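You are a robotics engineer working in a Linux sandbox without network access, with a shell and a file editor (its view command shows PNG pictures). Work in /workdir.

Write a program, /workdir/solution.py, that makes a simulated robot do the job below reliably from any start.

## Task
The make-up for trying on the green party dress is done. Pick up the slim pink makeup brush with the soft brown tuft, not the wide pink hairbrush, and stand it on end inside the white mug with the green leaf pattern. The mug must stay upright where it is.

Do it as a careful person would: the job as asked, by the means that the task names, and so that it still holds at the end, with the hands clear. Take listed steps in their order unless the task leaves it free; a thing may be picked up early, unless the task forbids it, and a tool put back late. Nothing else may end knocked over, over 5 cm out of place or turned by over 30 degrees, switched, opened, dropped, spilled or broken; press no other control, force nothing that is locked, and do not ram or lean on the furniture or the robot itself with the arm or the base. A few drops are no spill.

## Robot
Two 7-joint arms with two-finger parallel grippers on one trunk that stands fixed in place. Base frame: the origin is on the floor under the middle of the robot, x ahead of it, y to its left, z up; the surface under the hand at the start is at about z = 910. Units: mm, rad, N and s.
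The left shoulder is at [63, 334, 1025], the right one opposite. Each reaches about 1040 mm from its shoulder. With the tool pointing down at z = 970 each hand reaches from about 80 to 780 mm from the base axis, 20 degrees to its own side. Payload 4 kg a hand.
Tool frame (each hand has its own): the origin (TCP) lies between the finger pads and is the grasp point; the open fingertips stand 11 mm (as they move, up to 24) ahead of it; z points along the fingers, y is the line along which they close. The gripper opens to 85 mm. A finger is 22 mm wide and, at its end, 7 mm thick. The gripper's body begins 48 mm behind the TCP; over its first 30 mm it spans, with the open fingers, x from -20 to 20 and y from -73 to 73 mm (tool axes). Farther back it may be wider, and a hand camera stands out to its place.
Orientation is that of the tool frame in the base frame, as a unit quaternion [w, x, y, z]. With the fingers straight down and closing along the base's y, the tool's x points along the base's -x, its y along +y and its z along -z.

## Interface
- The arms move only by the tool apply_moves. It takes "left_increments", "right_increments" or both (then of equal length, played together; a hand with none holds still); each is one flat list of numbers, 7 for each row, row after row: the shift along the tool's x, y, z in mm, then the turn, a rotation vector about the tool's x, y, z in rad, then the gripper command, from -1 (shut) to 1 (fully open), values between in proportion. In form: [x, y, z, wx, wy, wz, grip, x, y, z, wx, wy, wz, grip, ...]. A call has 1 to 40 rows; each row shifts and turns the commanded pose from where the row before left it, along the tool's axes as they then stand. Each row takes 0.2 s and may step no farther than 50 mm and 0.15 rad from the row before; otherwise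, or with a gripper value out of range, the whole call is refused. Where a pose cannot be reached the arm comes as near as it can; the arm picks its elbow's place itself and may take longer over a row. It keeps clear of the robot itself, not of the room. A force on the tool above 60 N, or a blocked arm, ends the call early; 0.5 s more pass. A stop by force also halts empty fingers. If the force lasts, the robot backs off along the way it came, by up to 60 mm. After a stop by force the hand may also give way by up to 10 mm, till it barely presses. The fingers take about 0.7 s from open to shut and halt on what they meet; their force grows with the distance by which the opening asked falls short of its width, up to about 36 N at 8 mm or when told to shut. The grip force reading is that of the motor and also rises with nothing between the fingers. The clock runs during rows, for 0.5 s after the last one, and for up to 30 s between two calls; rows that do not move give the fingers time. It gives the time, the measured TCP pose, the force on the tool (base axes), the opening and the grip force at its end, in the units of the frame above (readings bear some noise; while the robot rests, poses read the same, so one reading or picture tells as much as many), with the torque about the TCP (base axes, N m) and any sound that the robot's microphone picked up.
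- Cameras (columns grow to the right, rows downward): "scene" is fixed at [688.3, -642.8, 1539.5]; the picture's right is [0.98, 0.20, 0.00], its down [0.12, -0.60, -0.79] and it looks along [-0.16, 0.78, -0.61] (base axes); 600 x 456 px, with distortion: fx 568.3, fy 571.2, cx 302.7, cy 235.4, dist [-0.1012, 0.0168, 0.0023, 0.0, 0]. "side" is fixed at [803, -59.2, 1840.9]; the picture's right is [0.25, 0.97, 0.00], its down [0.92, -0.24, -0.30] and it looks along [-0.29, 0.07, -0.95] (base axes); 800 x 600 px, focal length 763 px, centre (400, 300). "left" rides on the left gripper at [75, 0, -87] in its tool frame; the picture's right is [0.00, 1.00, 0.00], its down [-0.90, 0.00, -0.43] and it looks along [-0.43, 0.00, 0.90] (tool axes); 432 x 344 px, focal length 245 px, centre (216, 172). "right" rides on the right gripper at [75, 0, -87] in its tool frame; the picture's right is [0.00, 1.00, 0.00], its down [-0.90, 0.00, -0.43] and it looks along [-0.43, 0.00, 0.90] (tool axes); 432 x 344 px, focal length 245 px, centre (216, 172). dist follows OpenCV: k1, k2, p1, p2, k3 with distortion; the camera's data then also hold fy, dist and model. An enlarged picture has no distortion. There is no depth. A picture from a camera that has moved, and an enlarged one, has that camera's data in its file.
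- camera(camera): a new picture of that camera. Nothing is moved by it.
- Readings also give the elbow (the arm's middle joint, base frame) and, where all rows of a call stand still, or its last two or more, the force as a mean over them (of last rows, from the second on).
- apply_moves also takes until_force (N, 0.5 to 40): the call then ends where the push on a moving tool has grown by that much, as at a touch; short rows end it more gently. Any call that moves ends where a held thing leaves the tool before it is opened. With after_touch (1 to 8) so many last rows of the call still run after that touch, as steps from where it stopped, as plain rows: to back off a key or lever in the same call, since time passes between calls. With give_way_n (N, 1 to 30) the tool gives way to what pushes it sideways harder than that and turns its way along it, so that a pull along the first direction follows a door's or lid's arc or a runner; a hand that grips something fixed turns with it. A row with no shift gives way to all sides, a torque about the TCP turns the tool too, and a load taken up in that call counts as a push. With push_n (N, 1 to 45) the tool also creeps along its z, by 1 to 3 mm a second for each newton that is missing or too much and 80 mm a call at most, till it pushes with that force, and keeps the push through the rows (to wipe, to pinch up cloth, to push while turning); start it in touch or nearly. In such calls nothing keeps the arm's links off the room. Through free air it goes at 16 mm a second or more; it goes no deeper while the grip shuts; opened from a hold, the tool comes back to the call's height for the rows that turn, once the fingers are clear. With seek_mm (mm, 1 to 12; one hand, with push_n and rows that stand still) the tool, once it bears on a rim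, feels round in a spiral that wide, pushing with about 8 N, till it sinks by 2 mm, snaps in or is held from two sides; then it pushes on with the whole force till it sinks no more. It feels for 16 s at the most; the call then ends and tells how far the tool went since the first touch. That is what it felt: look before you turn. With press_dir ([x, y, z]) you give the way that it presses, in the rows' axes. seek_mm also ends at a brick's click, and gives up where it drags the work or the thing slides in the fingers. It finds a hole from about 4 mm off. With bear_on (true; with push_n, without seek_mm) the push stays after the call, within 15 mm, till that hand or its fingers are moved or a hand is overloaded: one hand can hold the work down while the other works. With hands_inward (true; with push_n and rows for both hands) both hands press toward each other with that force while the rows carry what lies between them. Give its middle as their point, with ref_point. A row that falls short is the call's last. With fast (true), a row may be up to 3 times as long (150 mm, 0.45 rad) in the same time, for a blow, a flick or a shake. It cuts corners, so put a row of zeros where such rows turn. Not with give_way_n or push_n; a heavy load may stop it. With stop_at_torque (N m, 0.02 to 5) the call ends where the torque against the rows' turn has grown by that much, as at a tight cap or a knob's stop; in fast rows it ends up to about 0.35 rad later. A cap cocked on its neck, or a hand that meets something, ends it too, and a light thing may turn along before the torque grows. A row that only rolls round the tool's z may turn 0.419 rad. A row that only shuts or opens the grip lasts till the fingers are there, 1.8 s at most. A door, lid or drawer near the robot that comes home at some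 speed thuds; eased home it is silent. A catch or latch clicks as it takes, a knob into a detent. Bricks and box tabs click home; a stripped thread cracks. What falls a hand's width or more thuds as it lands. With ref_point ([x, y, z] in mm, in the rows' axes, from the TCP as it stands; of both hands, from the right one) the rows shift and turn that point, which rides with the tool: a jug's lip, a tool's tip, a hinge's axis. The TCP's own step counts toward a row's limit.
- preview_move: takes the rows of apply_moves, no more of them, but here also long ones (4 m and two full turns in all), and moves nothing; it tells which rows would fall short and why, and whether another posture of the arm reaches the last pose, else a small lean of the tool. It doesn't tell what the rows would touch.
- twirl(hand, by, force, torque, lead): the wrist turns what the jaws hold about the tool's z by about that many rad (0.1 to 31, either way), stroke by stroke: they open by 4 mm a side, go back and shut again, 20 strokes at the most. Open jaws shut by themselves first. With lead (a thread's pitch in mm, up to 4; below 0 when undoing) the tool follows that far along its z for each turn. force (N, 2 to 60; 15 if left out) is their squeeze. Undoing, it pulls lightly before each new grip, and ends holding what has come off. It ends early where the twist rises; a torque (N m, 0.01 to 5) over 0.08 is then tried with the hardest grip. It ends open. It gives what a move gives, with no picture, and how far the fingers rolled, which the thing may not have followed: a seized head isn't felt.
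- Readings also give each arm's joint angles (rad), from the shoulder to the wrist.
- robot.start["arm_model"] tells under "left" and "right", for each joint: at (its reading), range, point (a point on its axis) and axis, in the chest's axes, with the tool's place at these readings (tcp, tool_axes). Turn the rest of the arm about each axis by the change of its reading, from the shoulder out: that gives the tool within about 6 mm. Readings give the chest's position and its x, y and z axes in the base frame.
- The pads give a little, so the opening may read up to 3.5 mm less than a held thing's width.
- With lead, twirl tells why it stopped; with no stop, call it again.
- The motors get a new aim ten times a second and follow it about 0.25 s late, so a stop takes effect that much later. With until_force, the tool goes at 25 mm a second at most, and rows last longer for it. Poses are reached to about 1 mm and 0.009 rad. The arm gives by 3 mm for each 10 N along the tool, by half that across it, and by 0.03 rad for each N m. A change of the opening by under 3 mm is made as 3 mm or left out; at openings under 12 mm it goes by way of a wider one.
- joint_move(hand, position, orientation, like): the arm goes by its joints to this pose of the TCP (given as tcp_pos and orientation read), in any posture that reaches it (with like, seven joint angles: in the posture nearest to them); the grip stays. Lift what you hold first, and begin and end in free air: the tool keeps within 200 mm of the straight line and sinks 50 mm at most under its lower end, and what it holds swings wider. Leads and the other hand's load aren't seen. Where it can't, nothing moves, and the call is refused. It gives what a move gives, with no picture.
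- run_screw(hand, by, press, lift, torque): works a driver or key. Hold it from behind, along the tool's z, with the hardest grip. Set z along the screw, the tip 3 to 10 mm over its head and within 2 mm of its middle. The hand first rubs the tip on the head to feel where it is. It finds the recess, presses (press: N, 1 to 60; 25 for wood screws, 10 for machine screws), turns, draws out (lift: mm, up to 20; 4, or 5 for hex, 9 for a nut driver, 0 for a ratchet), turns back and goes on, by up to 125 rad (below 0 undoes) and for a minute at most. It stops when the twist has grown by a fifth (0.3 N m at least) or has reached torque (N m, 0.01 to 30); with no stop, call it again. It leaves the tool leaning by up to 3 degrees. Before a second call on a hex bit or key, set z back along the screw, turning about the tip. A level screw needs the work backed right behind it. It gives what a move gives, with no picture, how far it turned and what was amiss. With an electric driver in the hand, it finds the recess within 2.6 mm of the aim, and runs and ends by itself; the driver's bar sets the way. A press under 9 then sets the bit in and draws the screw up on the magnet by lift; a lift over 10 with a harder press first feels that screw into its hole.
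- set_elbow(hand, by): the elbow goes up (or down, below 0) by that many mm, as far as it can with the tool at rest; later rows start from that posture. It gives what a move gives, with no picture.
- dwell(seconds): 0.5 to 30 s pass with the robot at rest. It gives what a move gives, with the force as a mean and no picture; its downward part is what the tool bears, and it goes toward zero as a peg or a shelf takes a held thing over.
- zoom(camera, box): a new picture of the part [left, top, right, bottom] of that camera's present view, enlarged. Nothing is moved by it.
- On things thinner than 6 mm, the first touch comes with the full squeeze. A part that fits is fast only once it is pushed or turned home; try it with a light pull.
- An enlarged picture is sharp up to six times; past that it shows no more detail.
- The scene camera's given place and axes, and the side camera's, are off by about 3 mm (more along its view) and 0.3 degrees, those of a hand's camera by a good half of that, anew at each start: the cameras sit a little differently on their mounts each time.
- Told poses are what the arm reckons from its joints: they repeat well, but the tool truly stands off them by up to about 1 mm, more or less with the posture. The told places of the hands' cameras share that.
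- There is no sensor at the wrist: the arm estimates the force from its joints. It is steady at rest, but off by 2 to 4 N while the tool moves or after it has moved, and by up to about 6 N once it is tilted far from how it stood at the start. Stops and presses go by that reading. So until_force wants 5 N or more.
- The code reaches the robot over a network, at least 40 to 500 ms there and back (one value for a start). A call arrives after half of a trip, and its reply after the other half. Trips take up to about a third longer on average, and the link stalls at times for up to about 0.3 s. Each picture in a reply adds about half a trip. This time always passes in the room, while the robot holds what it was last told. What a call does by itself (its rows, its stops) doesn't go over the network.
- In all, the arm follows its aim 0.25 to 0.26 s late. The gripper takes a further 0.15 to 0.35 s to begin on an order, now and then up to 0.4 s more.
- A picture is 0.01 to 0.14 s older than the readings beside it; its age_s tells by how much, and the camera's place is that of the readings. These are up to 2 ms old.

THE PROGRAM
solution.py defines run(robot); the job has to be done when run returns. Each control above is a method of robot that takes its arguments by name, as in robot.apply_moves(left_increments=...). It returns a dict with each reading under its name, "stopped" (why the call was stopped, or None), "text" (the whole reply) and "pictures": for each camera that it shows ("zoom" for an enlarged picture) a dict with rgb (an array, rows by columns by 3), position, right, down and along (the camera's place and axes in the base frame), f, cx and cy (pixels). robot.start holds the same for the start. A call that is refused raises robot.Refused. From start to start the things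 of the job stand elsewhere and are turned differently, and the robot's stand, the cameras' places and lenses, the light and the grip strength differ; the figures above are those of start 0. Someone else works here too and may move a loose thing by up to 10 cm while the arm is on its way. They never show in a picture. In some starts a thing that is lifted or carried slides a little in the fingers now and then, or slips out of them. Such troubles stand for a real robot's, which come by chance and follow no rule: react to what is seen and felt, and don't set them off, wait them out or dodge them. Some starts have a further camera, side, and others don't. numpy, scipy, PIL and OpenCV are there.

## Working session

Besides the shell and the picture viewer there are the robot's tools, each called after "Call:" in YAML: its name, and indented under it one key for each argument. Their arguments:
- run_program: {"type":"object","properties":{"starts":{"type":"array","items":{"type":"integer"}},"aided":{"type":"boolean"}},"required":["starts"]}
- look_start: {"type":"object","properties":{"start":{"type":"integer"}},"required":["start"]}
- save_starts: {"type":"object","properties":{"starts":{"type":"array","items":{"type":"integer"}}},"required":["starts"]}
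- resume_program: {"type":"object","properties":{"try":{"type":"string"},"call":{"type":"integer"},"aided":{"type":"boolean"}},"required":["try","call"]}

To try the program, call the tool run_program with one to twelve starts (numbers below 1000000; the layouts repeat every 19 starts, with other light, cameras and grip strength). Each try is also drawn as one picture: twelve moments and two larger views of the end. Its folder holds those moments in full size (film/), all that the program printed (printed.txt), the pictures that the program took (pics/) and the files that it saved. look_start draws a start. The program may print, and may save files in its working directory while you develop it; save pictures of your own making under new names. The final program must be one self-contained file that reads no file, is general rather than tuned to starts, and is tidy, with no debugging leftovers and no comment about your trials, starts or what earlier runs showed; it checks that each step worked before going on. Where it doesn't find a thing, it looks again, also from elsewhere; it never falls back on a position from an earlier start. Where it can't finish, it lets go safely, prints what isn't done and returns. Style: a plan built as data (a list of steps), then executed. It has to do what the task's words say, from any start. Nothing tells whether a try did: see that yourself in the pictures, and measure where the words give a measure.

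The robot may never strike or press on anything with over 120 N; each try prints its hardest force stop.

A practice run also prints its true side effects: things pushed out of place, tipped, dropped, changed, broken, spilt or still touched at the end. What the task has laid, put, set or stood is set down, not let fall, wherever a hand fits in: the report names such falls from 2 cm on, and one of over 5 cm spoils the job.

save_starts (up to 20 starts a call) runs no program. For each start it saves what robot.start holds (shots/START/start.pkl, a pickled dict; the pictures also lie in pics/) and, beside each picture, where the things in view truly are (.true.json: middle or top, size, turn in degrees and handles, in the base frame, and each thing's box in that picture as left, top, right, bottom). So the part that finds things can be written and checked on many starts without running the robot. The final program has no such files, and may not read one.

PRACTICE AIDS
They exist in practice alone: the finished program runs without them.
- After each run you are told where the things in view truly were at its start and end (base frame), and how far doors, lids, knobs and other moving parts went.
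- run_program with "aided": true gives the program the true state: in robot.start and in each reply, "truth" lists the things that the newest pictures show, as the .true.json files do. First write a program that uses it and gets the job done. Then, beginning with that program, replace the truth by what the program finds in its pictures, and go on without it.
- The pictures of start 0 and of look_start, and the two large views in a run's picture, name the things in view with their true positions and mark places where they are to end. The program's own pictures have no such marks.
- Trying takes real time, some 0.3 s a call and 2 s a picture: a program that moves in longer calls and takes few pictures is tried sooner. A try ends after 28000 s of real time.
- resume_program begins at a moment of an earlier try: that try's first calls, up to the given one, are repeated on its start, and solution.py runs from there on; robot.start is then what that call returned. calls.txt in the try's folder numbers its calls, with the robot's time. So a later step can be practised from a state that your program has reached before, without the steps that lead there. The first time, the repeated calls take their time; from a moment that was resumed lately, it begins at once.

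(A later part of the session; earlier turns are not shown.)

View /workdir/m_scene_0.png

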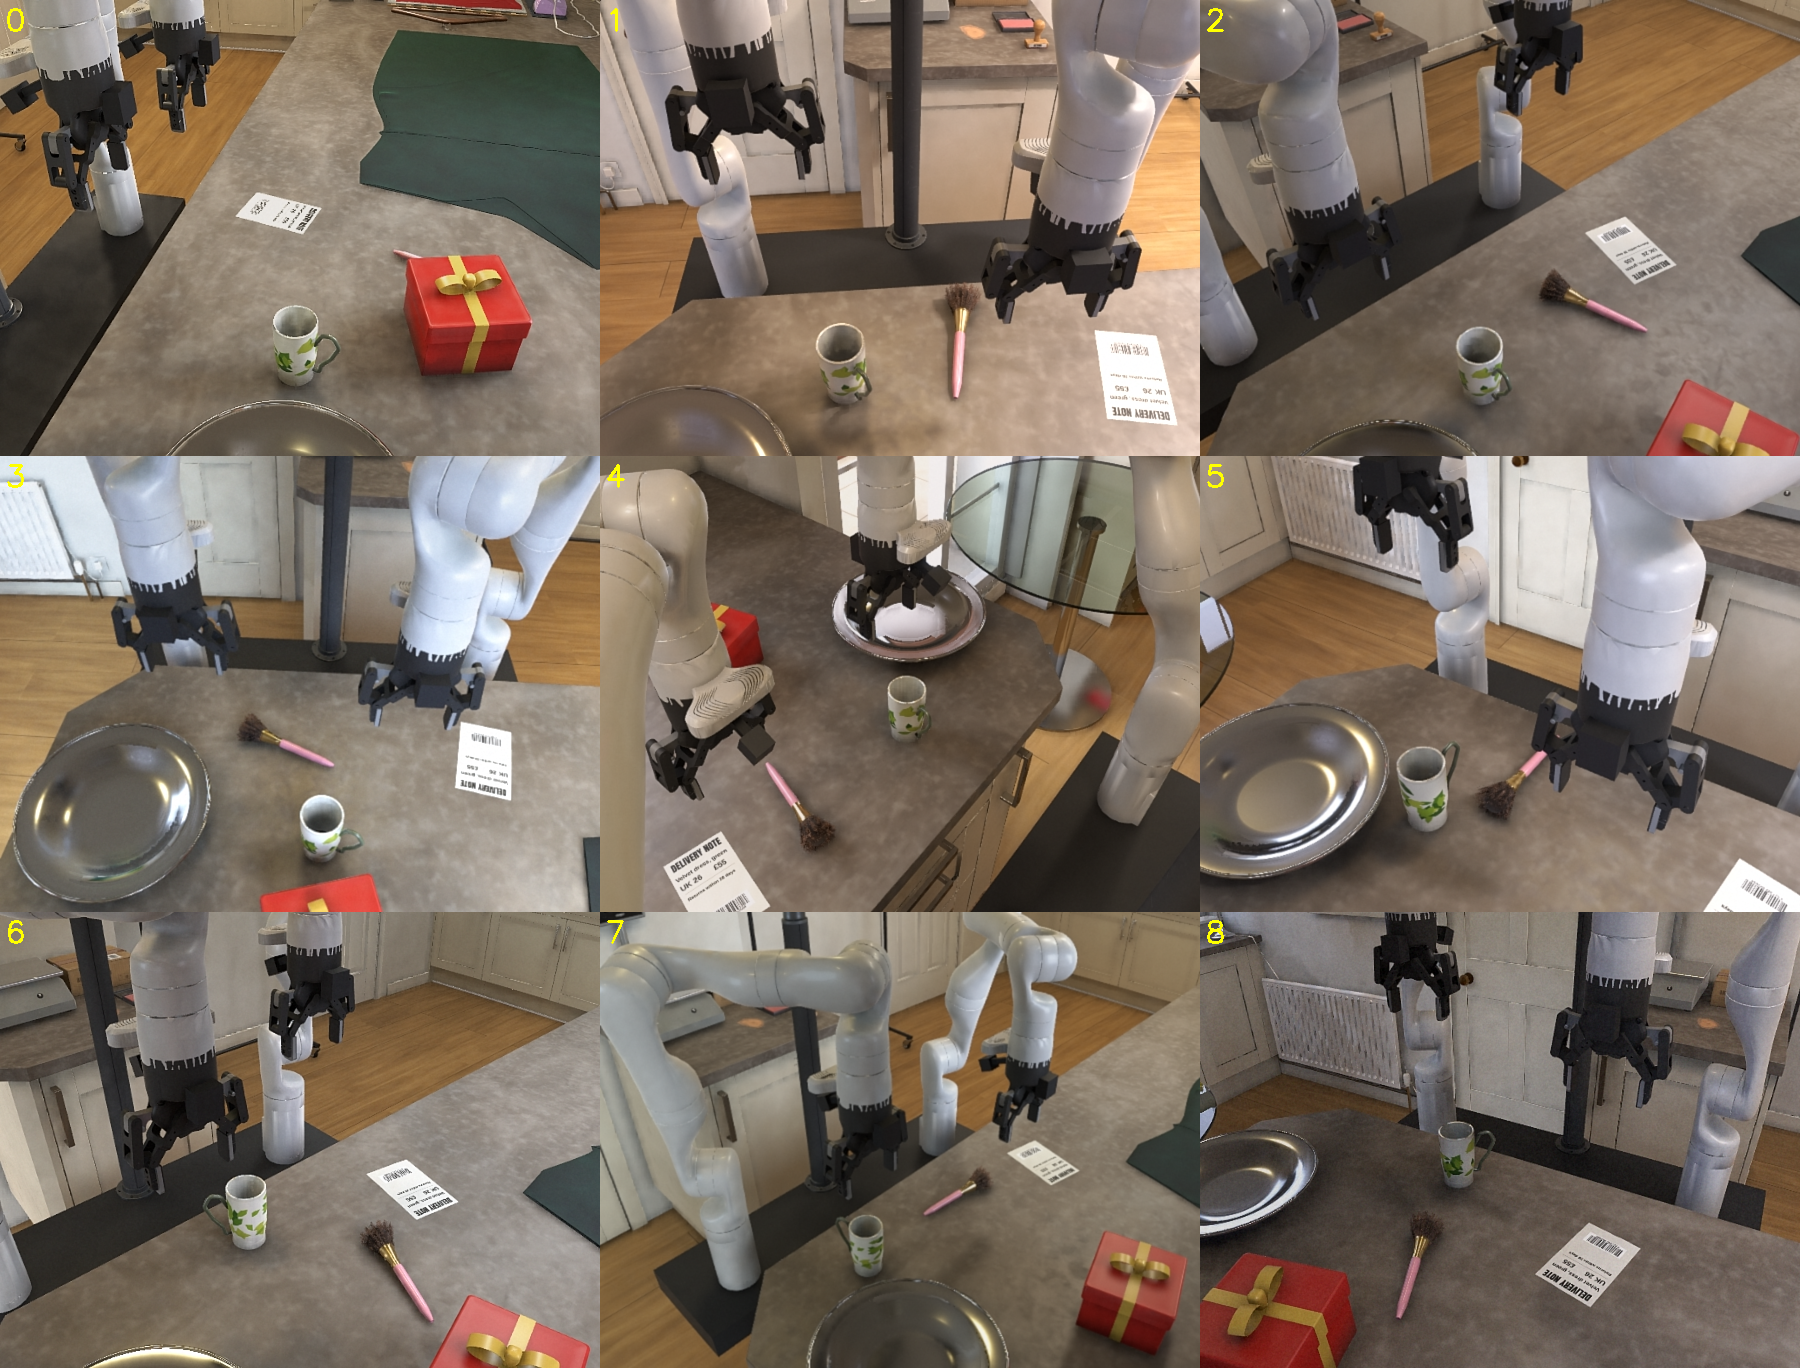

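View /workdir/m_scene_1.png

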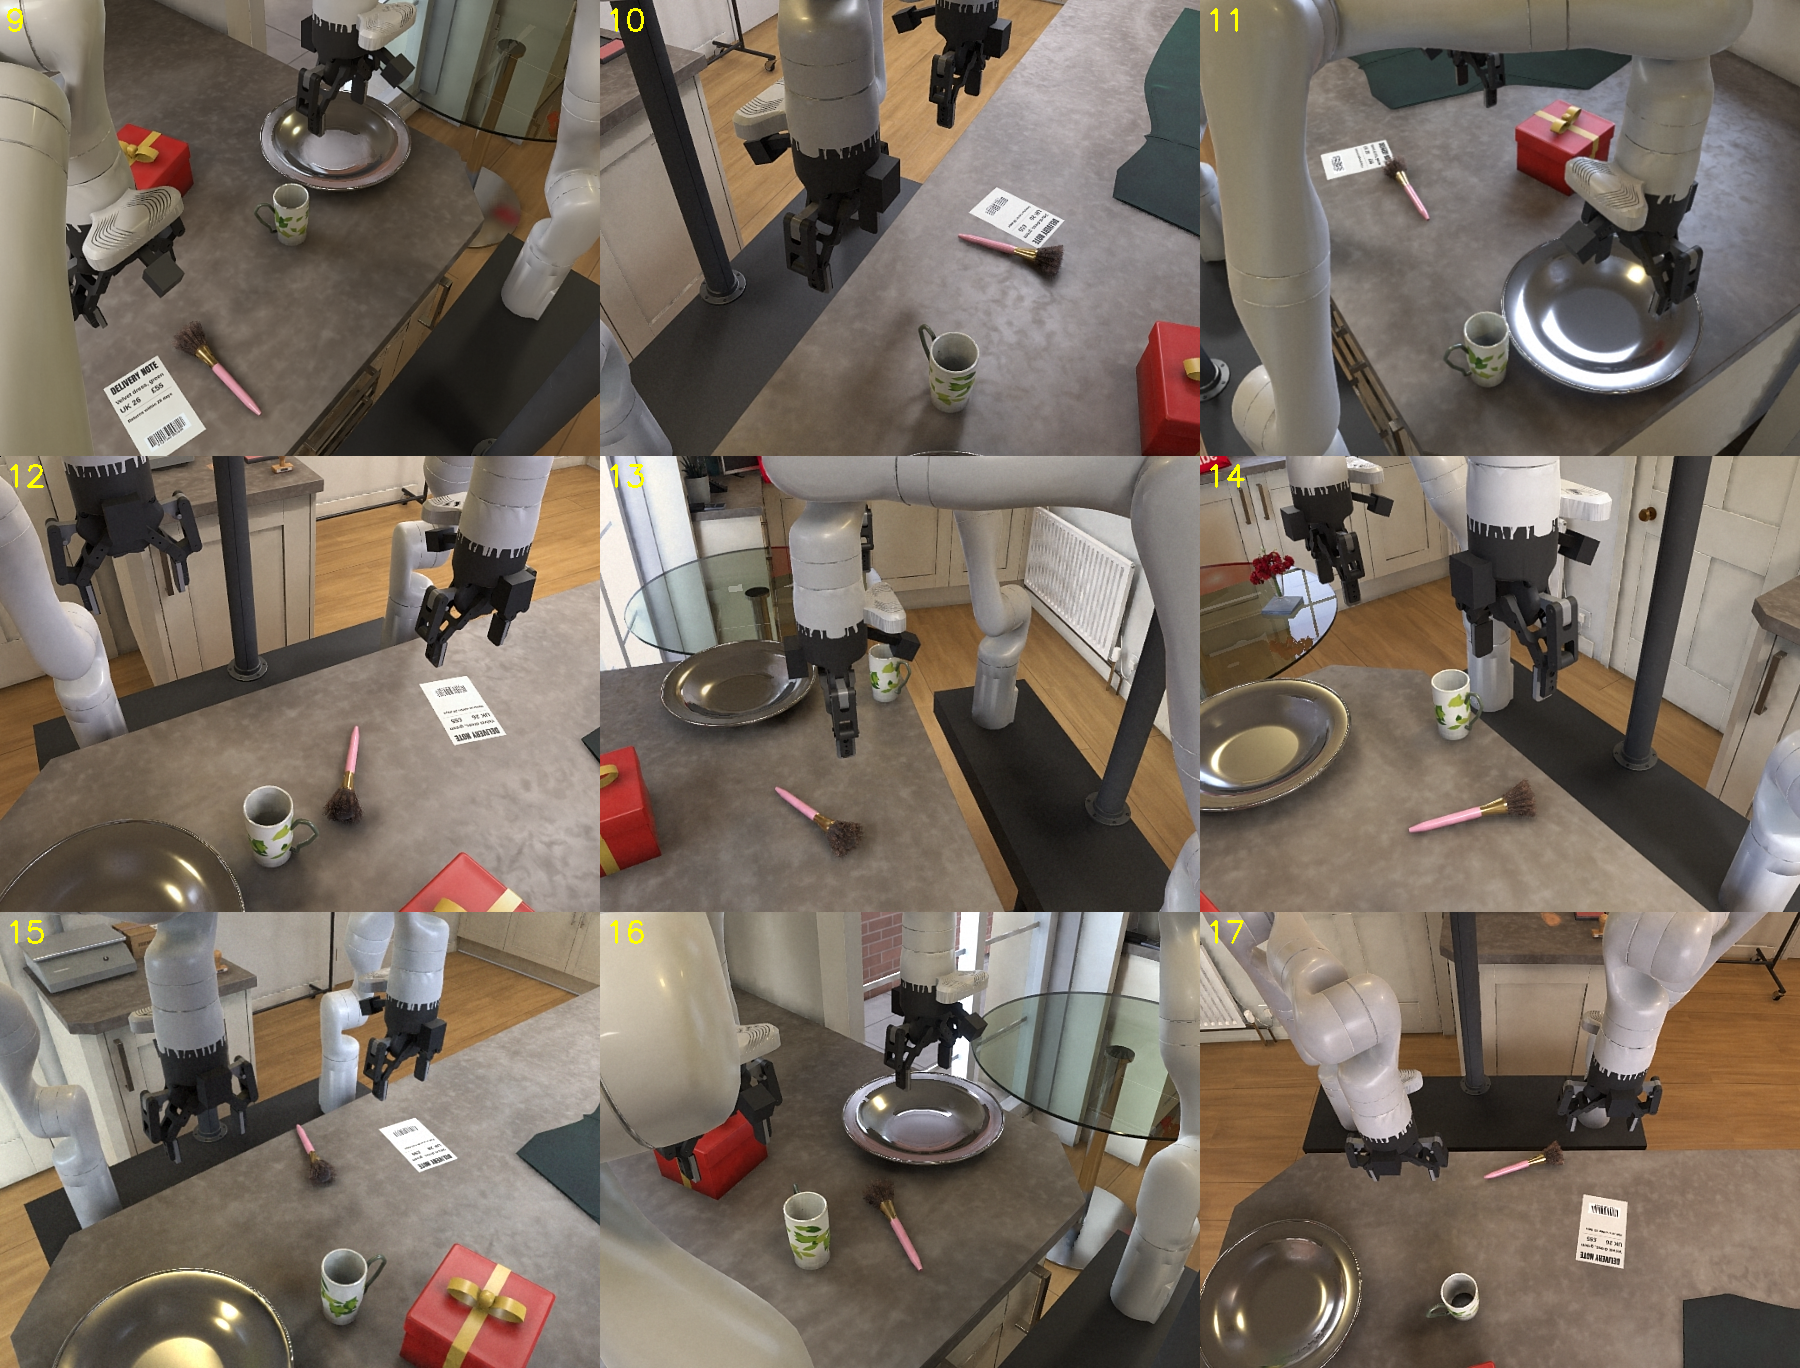

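View /workdir/m_side_0.png

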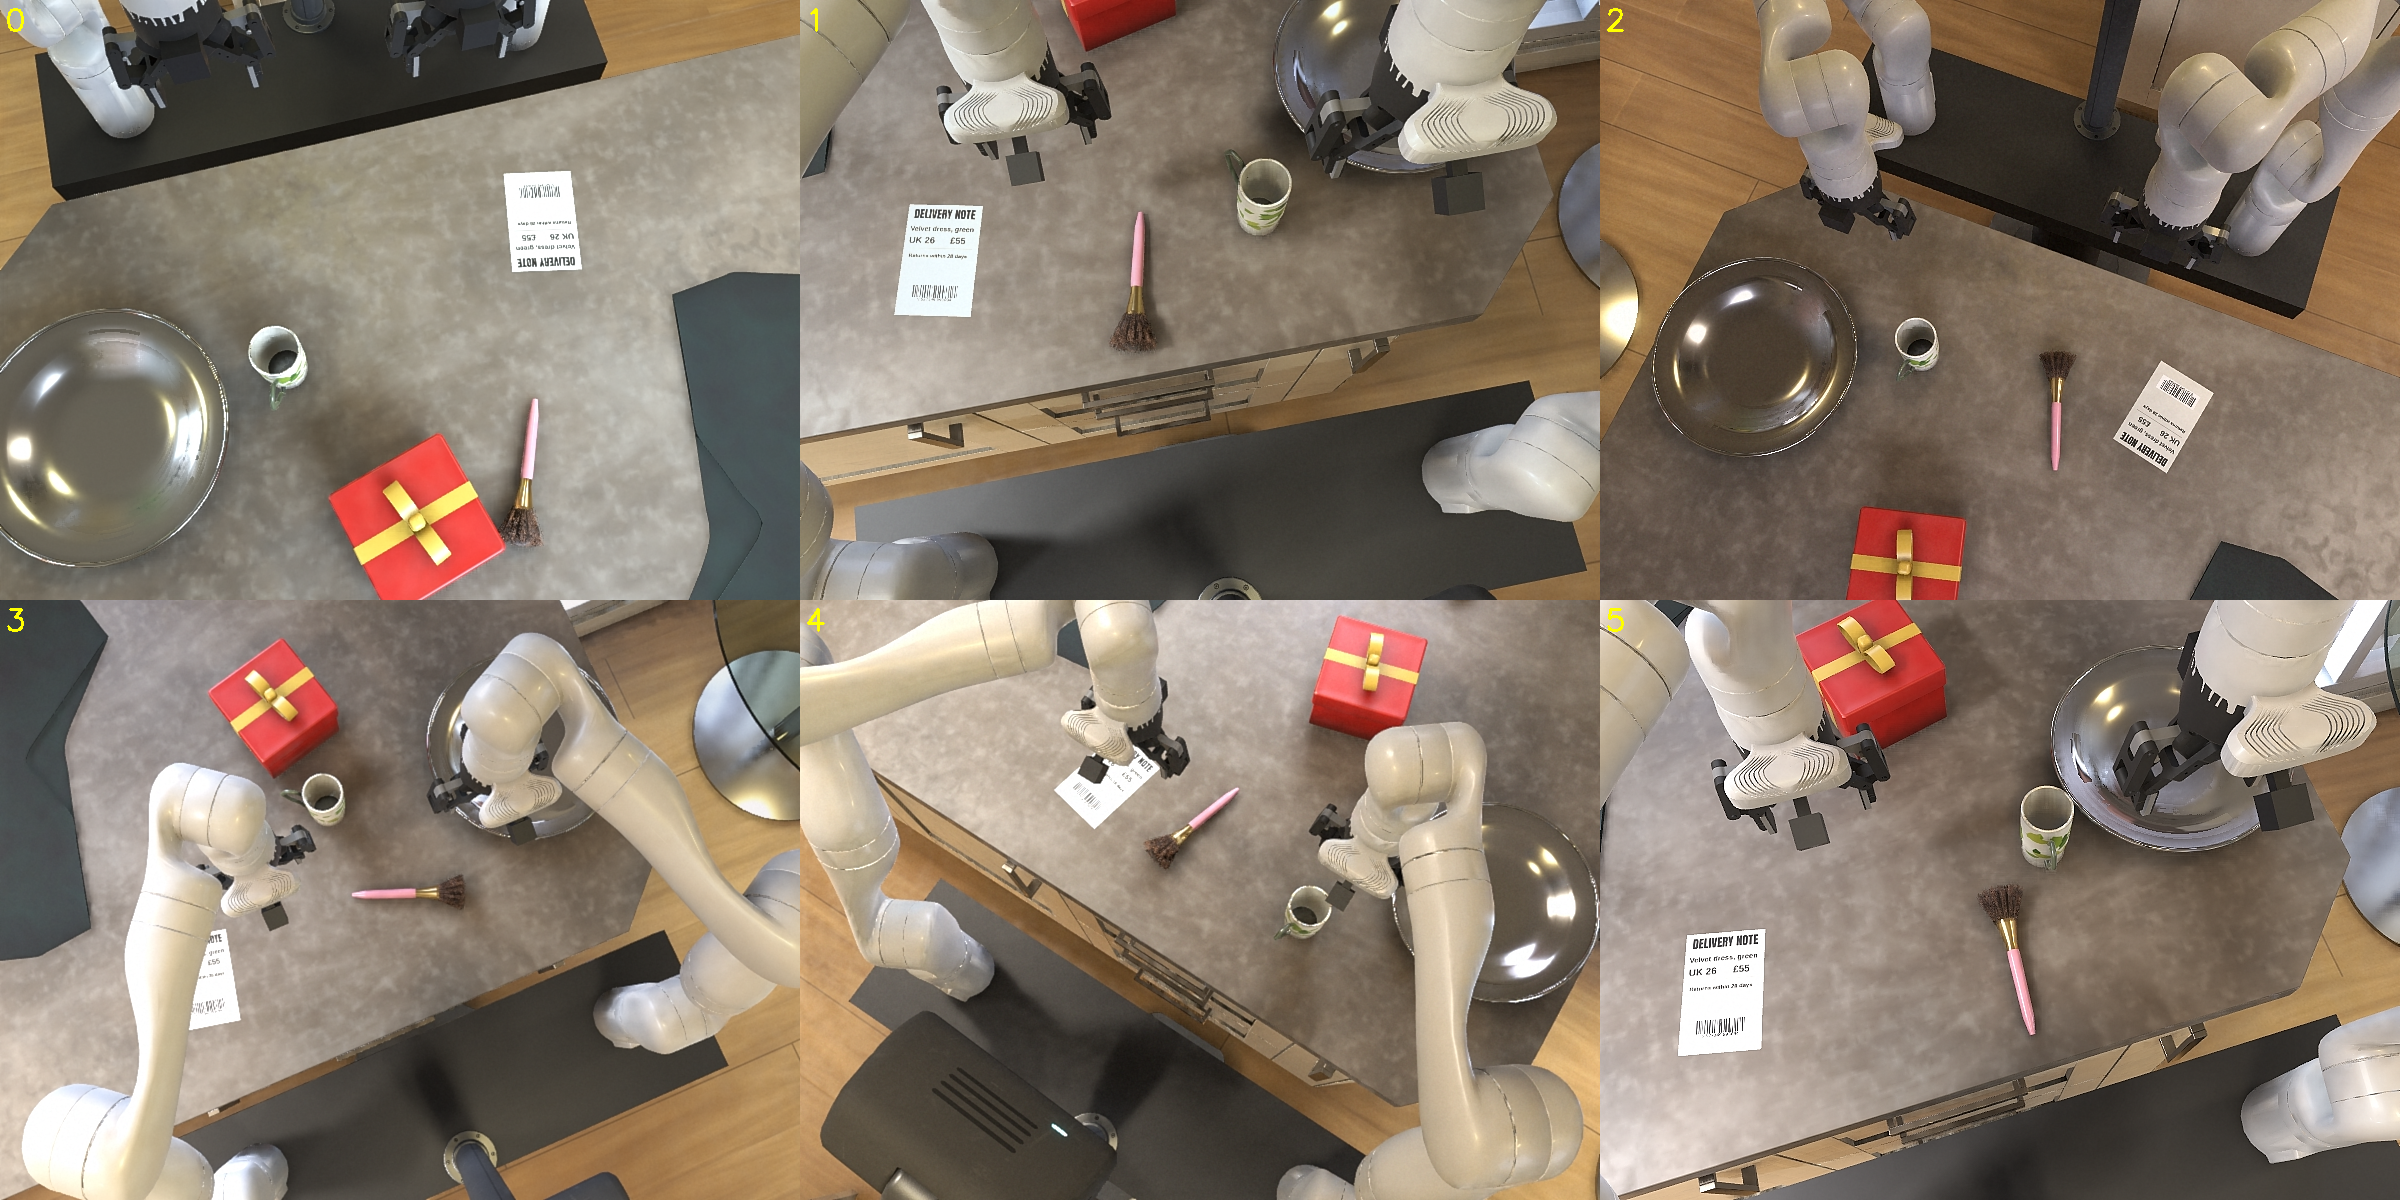

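View /workdir/m_side_1.png

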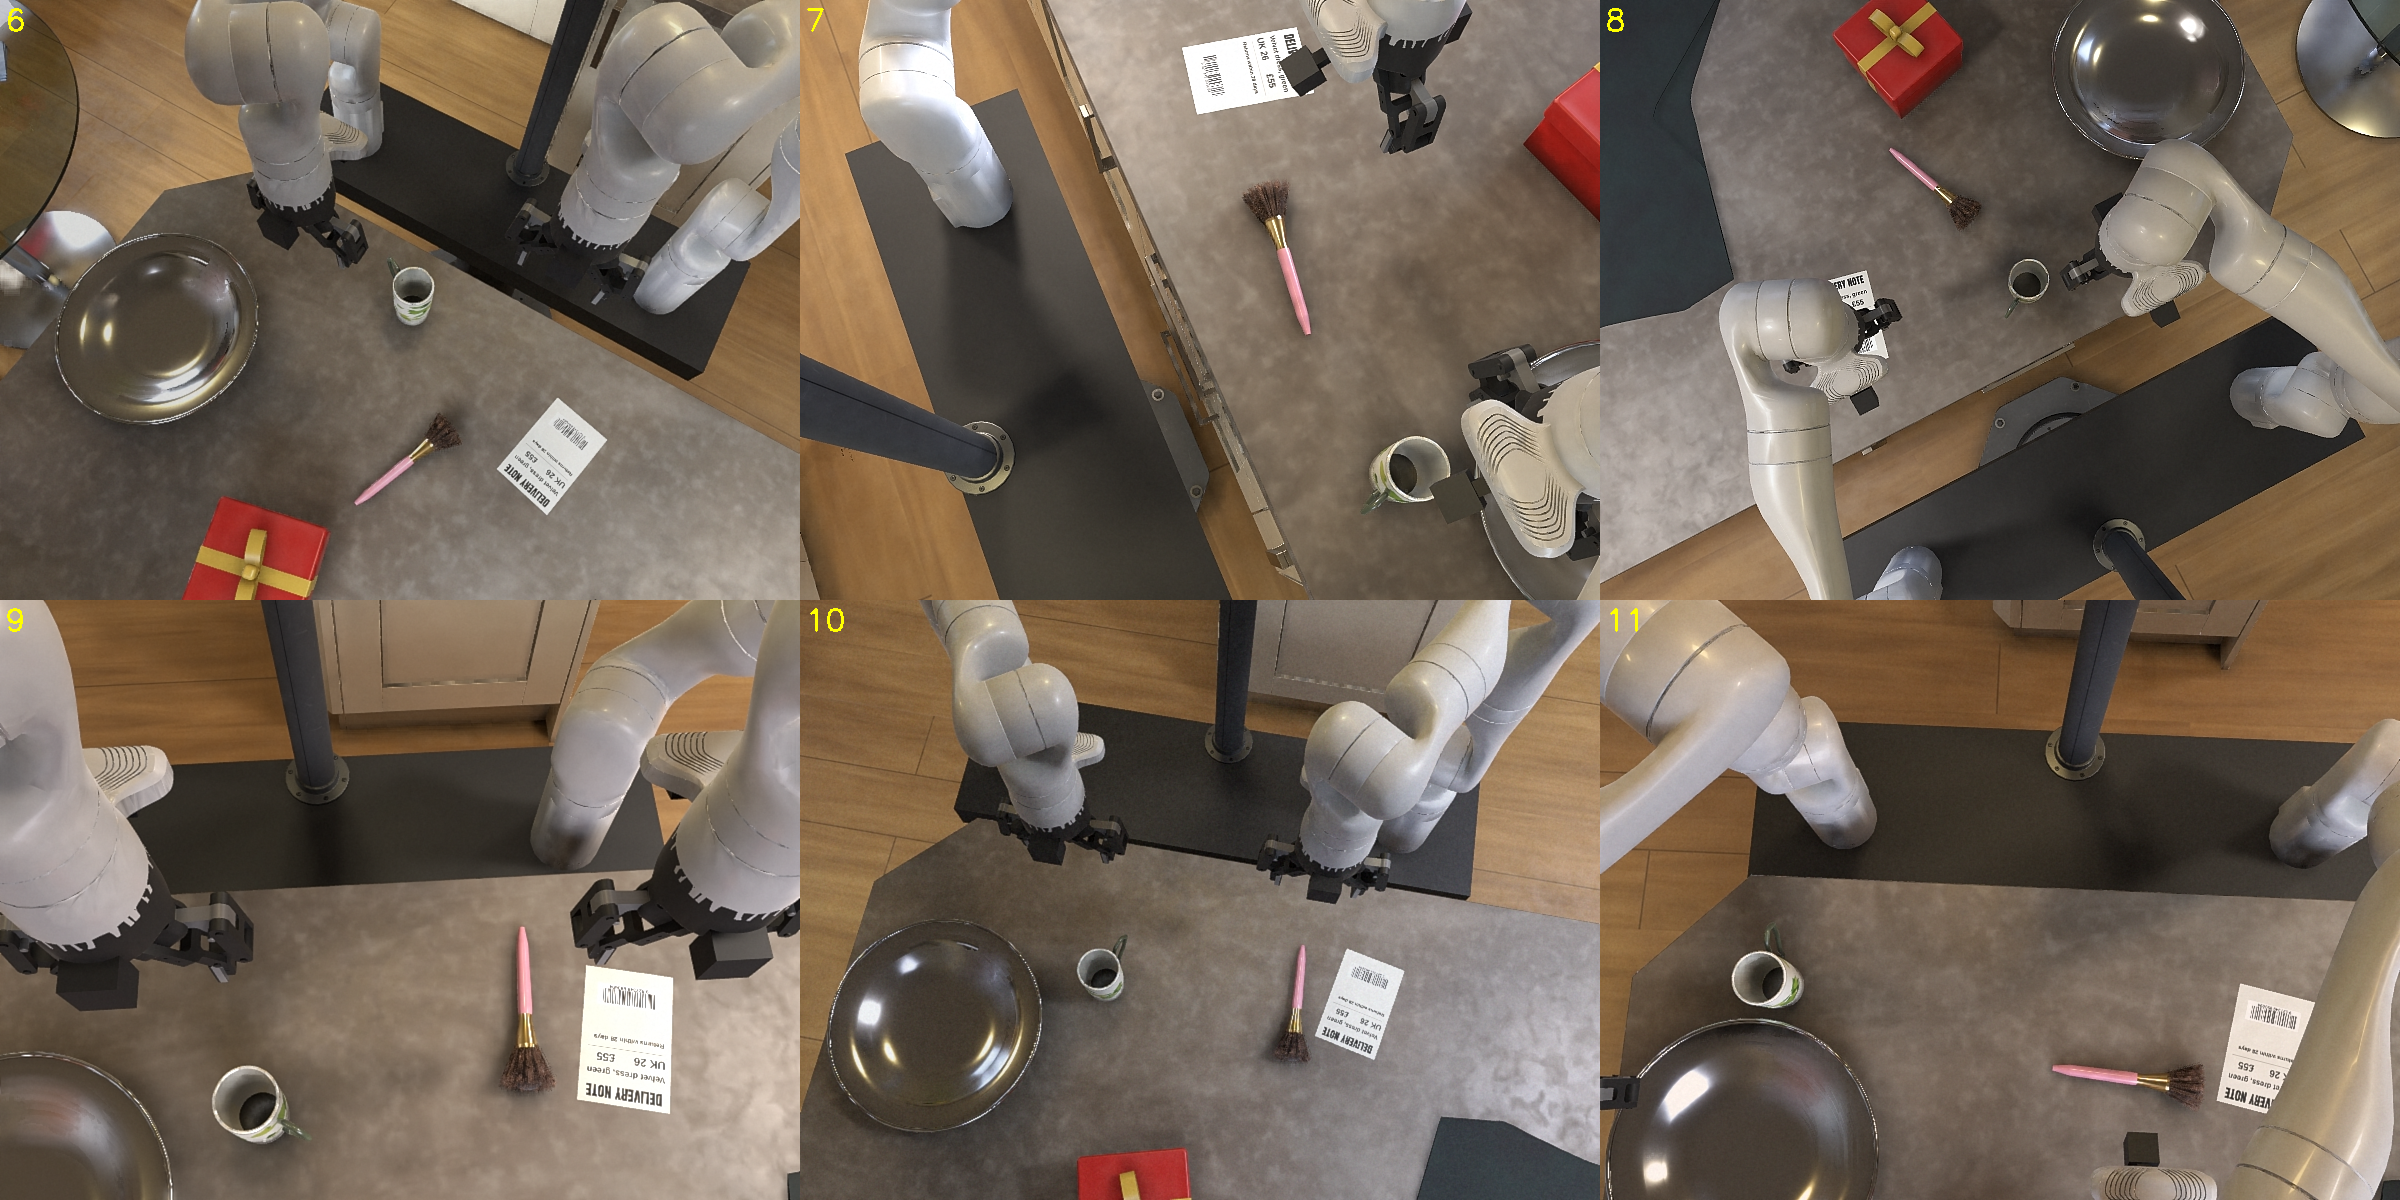

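View /workdir/m_side_2.png

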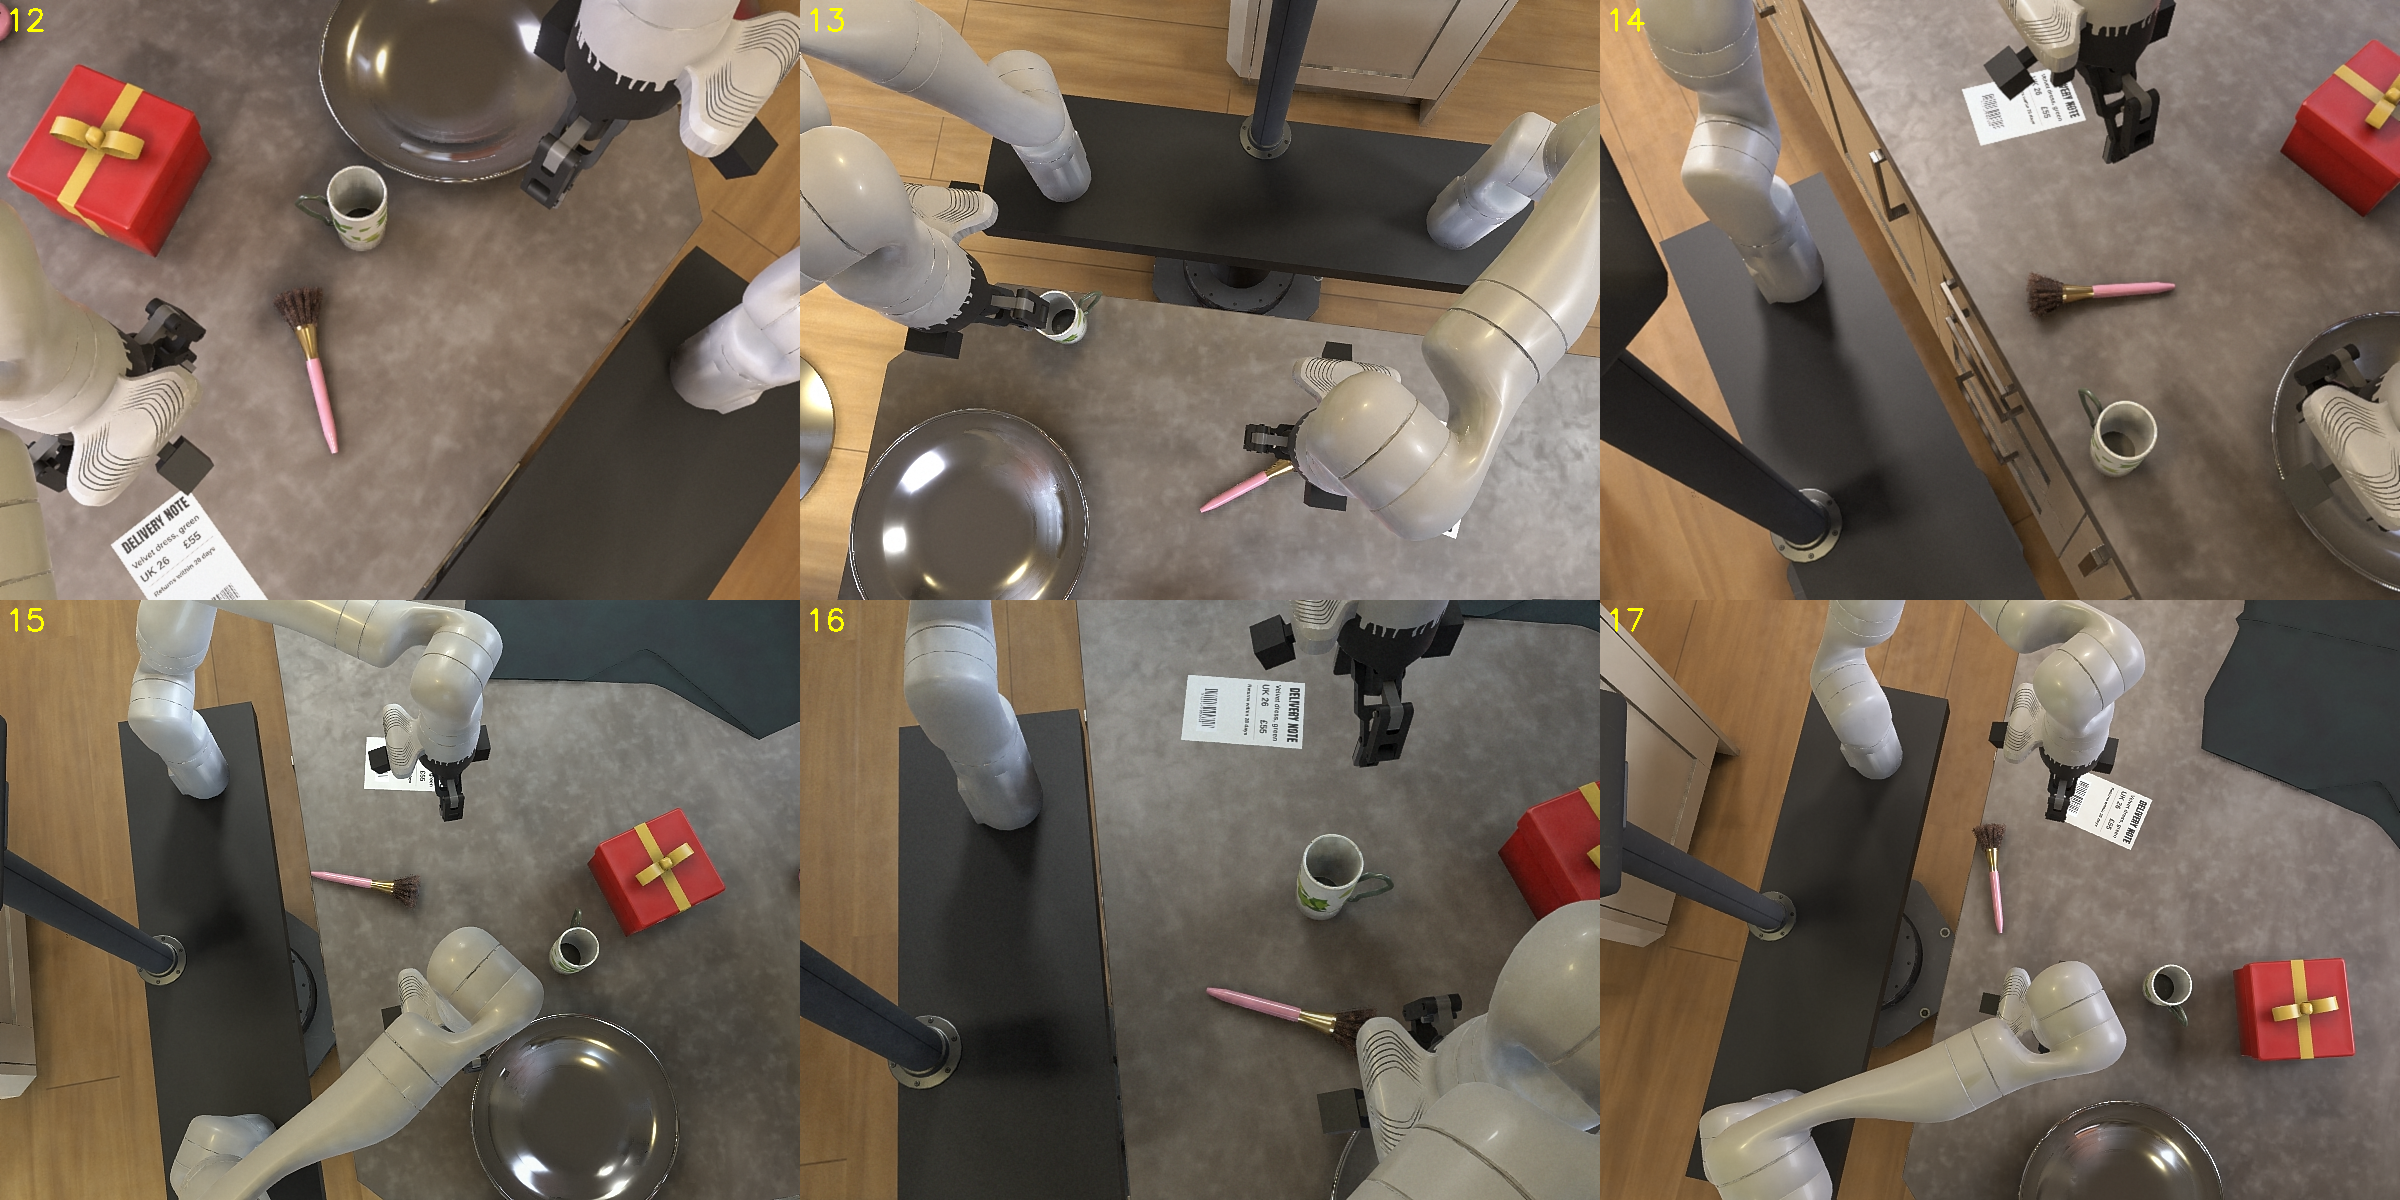

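```bash
cd /workdir; cat > base.py <<'E'
import numpy as np, pickle, time
from scipy.spatial.transform import Rotation as Rot
def pose(r,h):
    w,x,y,z=r[h+'_orientation']
    return np.array(r[h+'_tcp_pos'],float),Rot.from_quat([x,y,z,w]).as_matrix()
def rows(p,R,p2,R2,g,step=40,turn=0.13):
    rv=Rot.from_matrix(R.T@R2).as_rotvec()
    n=max(1,int(np.ceil(max(np.linalg.norm(p2-p)/step,np.linalg.norm(rv)/turn))))
    out=[];Rk=R
    for i in range(n):
        out+=list(Rk.T@(p2-p)/n)+list(rv/n)+[g]
        Rk=Rk@Rot.from_rotvec(rv/n).as_matrix()
    return [float(v) for v in out]
def frame(az,tilt):
    "tool x at azimuth az; tilt>0 swings z toward the tool's x"
    x=np.array([np.cos(az),np.sin(az),0]);z=np.array([0,0,-1.]);y=np.cross(z,x)
    return np.c_[x,y,z]@Rot.from_rotvec([0,tilt,0]).as_matrix()
class B:
    def __init__(s,robot): s.robot=robot;s.r=robot.start;s.g={'left':1,'right':1};s.n=0
    def go(s,h,p,R=None,g=None,**k):
        p0,R0=pose(s.r,h)
        if g is not None:s.g[h]=g
        st=k.pop('step',40)
        rw=rows(p0,R0,np.array(p,float),R0 if R is None else R,s.g[h],st)
        t=time.time()
        s.r=s.robot.apply_moves(**{h+'_increments':rw},**k)
        print('go',h,np.round(p),'->',s.r[h+'_tcp_pos'],s.r['stopped'],np.round(s.r[h+'_joint angles'],2),s.r[h+'_contact_force'],s.r[h+'_gripper_width'],s.r[h+'_grasp_force'],list(s.r['pictures']),round(time.time()-t,1))
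        return s.r
    def keep(s,name,r):
        pickle.dump(r,open(f'{s.n:02d}_{name}.pkl','wb'));s.n+=1
    def zoom(s,cam,P,half,name):
        c=s.robot.camera(camera=cam); s.keep(name+'_full',c); c=c['pictures'][cam]
        d=np.array(P)-c['position'];u=c['cx']+c['f']*(d@c['right'])/(d@c['along']);v=c['cy']+c['f']*(d@c['down'])/(d@c['along'])
        H,W=c['rgb'].shape[:2]
        box=[int(max(0,u-half)),int(max(0,v-half)),int(min(W,u+half)),int(min(H,v+half))]
        z=s.robot.zoom(camera=cam,box=box); s.keep(name,z)
        print('zoom',box,{a:(b if a!='rgb' else b.shape) for a,b in z['pictures']['zoom'].items()}, list(z))
E
cat base.py > solution.py; cat >> solution.py <<'E'
def run(robot):
    b=B(robot)
    pv=robot.preview_move(left_increments=[-300,0,0,0,0,0,1, -300,0,0,0,0,0,1]); print(pv)
    pv=robot.preview_move(left_increments=[-100,0,0,0,0,0,1]); print(pv)
    pv=robot.preview_move(left_increments=[0,0,0,0,0,1.5,1]); print(pv)
    b.go('right',[400,-300,1250])
    b.go('left',[540,120,1100],frame(np.pi,0.44)); print(b.r['text'])
    b.zoom('left',[522,120,925],90,'brush_top')
    b.go('left',[520,170,1000],frame(np.radians(250),0)@Rot.from_rotvec([0,0,0]).as_matrix())
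    b.zoom('left',[522,120,925],150,'brush_b')
    b.go('left',[500,200,1020],frame(np.radians(110),0)) if 0 else None
    b.go('left',[510,180,980],frame(np.radians(290),0.9))
    b.zoom('left',[522,120,925],170,'brush_side')
    b.go('left',[650,200,1200],frame(np.pi,-0.3))
    b.zoom('left',[900,0,925],100,'far')
    b.go('left',[400,250,1200],frame(np.pi,0))
    b.go('right',[540,-100,1130],frame(np.pi,0.44))
    b.zoom('right',[515,-98,1010],70,'mug_top')
    b.go('right',[420,-140,1100],frame(np.pi,-0.1))
    b.zoom('right',[515,-98,970],90,'mug_side')
    b.zoom('scene',[515,-98,970],60,'mug_scene')
    b.zoom('scene',[522,120,925],70,'brush_scene')
    b.zoom('side',[522,120,925],70,'brush_sidecam')
E
```

```text
(no output)
```

Call:
run_program:
  starts: [2]
  aided: true

```text
start 2: the program ran to its end; ended at 24 s after 29 calls; force stops 0; side effects: makeup brush was dragged, not carried; picture: runs/002_start2/film.png
truly, at the start (base frame, mm): makeup brush middle [522.0, 120.0, 926.0], turned -160.0 degrees; leaf mug top [515.0, -98.0, 916.0], turned -3.0 degrees; leaf-pattern mug middle [533.0, -99.0, 960.0], turned -3.0 degrees; wide steel dish middle [610.0, -320.0, 930.0], turned 180.0 degrees; delivery note middle [470.0, 270.0, 911.0], its own corners [[411.0, 328.0, 910.0], [392.0, 240.0, 910.0], [529.0, 211.0, 910.0], [548.0, 299.0, 910.0]], 100% lying open; cutlery chest top drawer middle [491.0, 52.0, 770.0], slid to 0.0 (shut 0.0, open 400.0)
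truly, at the end (base frame, mm): makeup brush middle [545.0, 75.0, 926.0], turned -122.0 degrees; leaf mug top [515.0, -98.0, 916.0], turned -3.0 degrees; leaf-pattern mug middle [533.0, -99.0, 960.0], turned -3.0 degrees; delivery note middle [470.0, 270.0, 911.0], its own corners [[411.0, 328.0, 910.0], [392.0, 240.0, 910.0], [529.0, 211.0, 910.0], [548.0, 299.0, 910.0]], 100% lying open; wide steel dish middle [610.0, -320.0, 930.0], turned 180.0 degrees; gift box lid middle [800.0, 10.0, 1007.0], turned -165.0 degrees; gift box middle [800.0, 10.0, 958.0], turned -165.0 degrees
truly, parts that move: cutlery chest top drawer slides from 0 (shut) to 400 (open) mm: 0 at the start, 0 to 0 on the way, 0 at the end
48,  0.6746]), 'along': array([ 6.746e-01, -2.000e-04, -7.382e-01]), 'f': 421.3, 'cx': 371.5, 'cy': 146.2, 'age_s': 0.108, 'rgb': (344, 432, 3)} ['stopped', 'text', '1.72 times; it has an f, cx and cy of its own', 'truth', 'pictures']
go left [ 400  250 1200] -> [399.2, 249.2, 1199.6] None [ 0.12  0.1  -0.13  1.26  0.01  1.78  2.9 ] [1.2, -0.7, 0.2] 85.3 0.0 [] 1.6
go right [ 540 -100 1130] -> [461.5, -211.4, 1196.5] None [ 0.17  0.44 -0.17  0.84  0.01  2.05  2.82] [-0.7, 1.2, 0.1] 85.3 0.0 [] 2.0
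zoom [238, 130, 378, 270] {'position': array([ 404. , -211.4, 1294.5]), 'right': array([ 0.0015,  1.    , -0.0015]), 'down': array([ 0.9671, -0.0012,  0.2546]), 'along': array([ 0.2546, -0.0018, -0.9671]), 'f': 601.8, 'cx': -10.1, 'cy': 103.2, 'age_s': 0.128, 'rgb': (344, 432, 3)} ['stopped', 'text', '2.46 times; it has an f, cx and cy of its own', 'truth', 'pictures']
go right [ 420 -140 1100] -> [419.1, -139.9, 1099.8] None [ 0.31  0.17 -0.25  1.51  0.09  1.39  2.58] [-0.7, 1.2, -0.4] 85.3 0.0 [] 1.1
zoom [162, 123, 342, 303] {'position': array([ 336.5, -140.9, 1178.1]), 'right': array([-0.0038,  1.    ,  0.0068]), 'down': array([ 8.578e-01, -3.000e-04,  5.139e-01]), 'along': array([ 0.5139,  0.0078, -0.8578]), 'f': 468.1, 'cx': 147.2, 'cy': 93.6, 'age_s': 0.117, 'rgb': (344, 432, 3)} ['stopped', 'text', '1.91 times; it has an f, cx and cy of its own', 'truth', 'pictures']
zoom [220, 303, 340, 423] {'position': array([ 852. , -355.3, 1593.5]), 'right': array([0.66  , 0.7512, 0.    ]), 'down': array([ 0.5133, -0.451 , -0.7302]), 'along': array([-0.5485,  0.4819, -0.6833]), 'f': 2123.1, 'cx': 385.8, 'cy': -251.5, 'age_s': 0.11, 'rgb': (453, 600, 3)} ['stopped', 'text', '3.74 times; it has an f, cx and cy of its own', 'truth', 'pictures']
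zoom [323, 233, 463, 373] {'position': array([ 852. , -355.3, 1593.5]), 'right': array([0.66  , 0.7512, 0.    ]), 'down': array([ 0.5133, -0.451 , -0.7302]), 'along': array([-0.5485,  0.4819, -0.6833]), 'f': 1825.8, 'cx': 6.4, 'cy': 8.0, 'age_s': 0.108, 'rgb': (453, 600, 3)} ['stopped', 'text', '3.21 times; it has an f, cx and cy of its own', 'truth', 'pictures']
zoom [385, 341, 525, 481] {'position': array([ 745.9,  121.5, 2119.2]), 'right': array([-0.3658,  0.9307,  0.    ]), 'down': array([ 0.887 ,  0.3486, -0.303 ]), 'along': array([-0.282 , -0.1108, -0.953 ]), 'f': 3532.5, 'cx': 164.3, 'cy': -175.7, 'age_s': 0.11, 'rgb': (600, 800, 3)} ['stopped', 'text', '4.29 times; it has an f, cx and cy of its own', 'truth', 'pictures']
```

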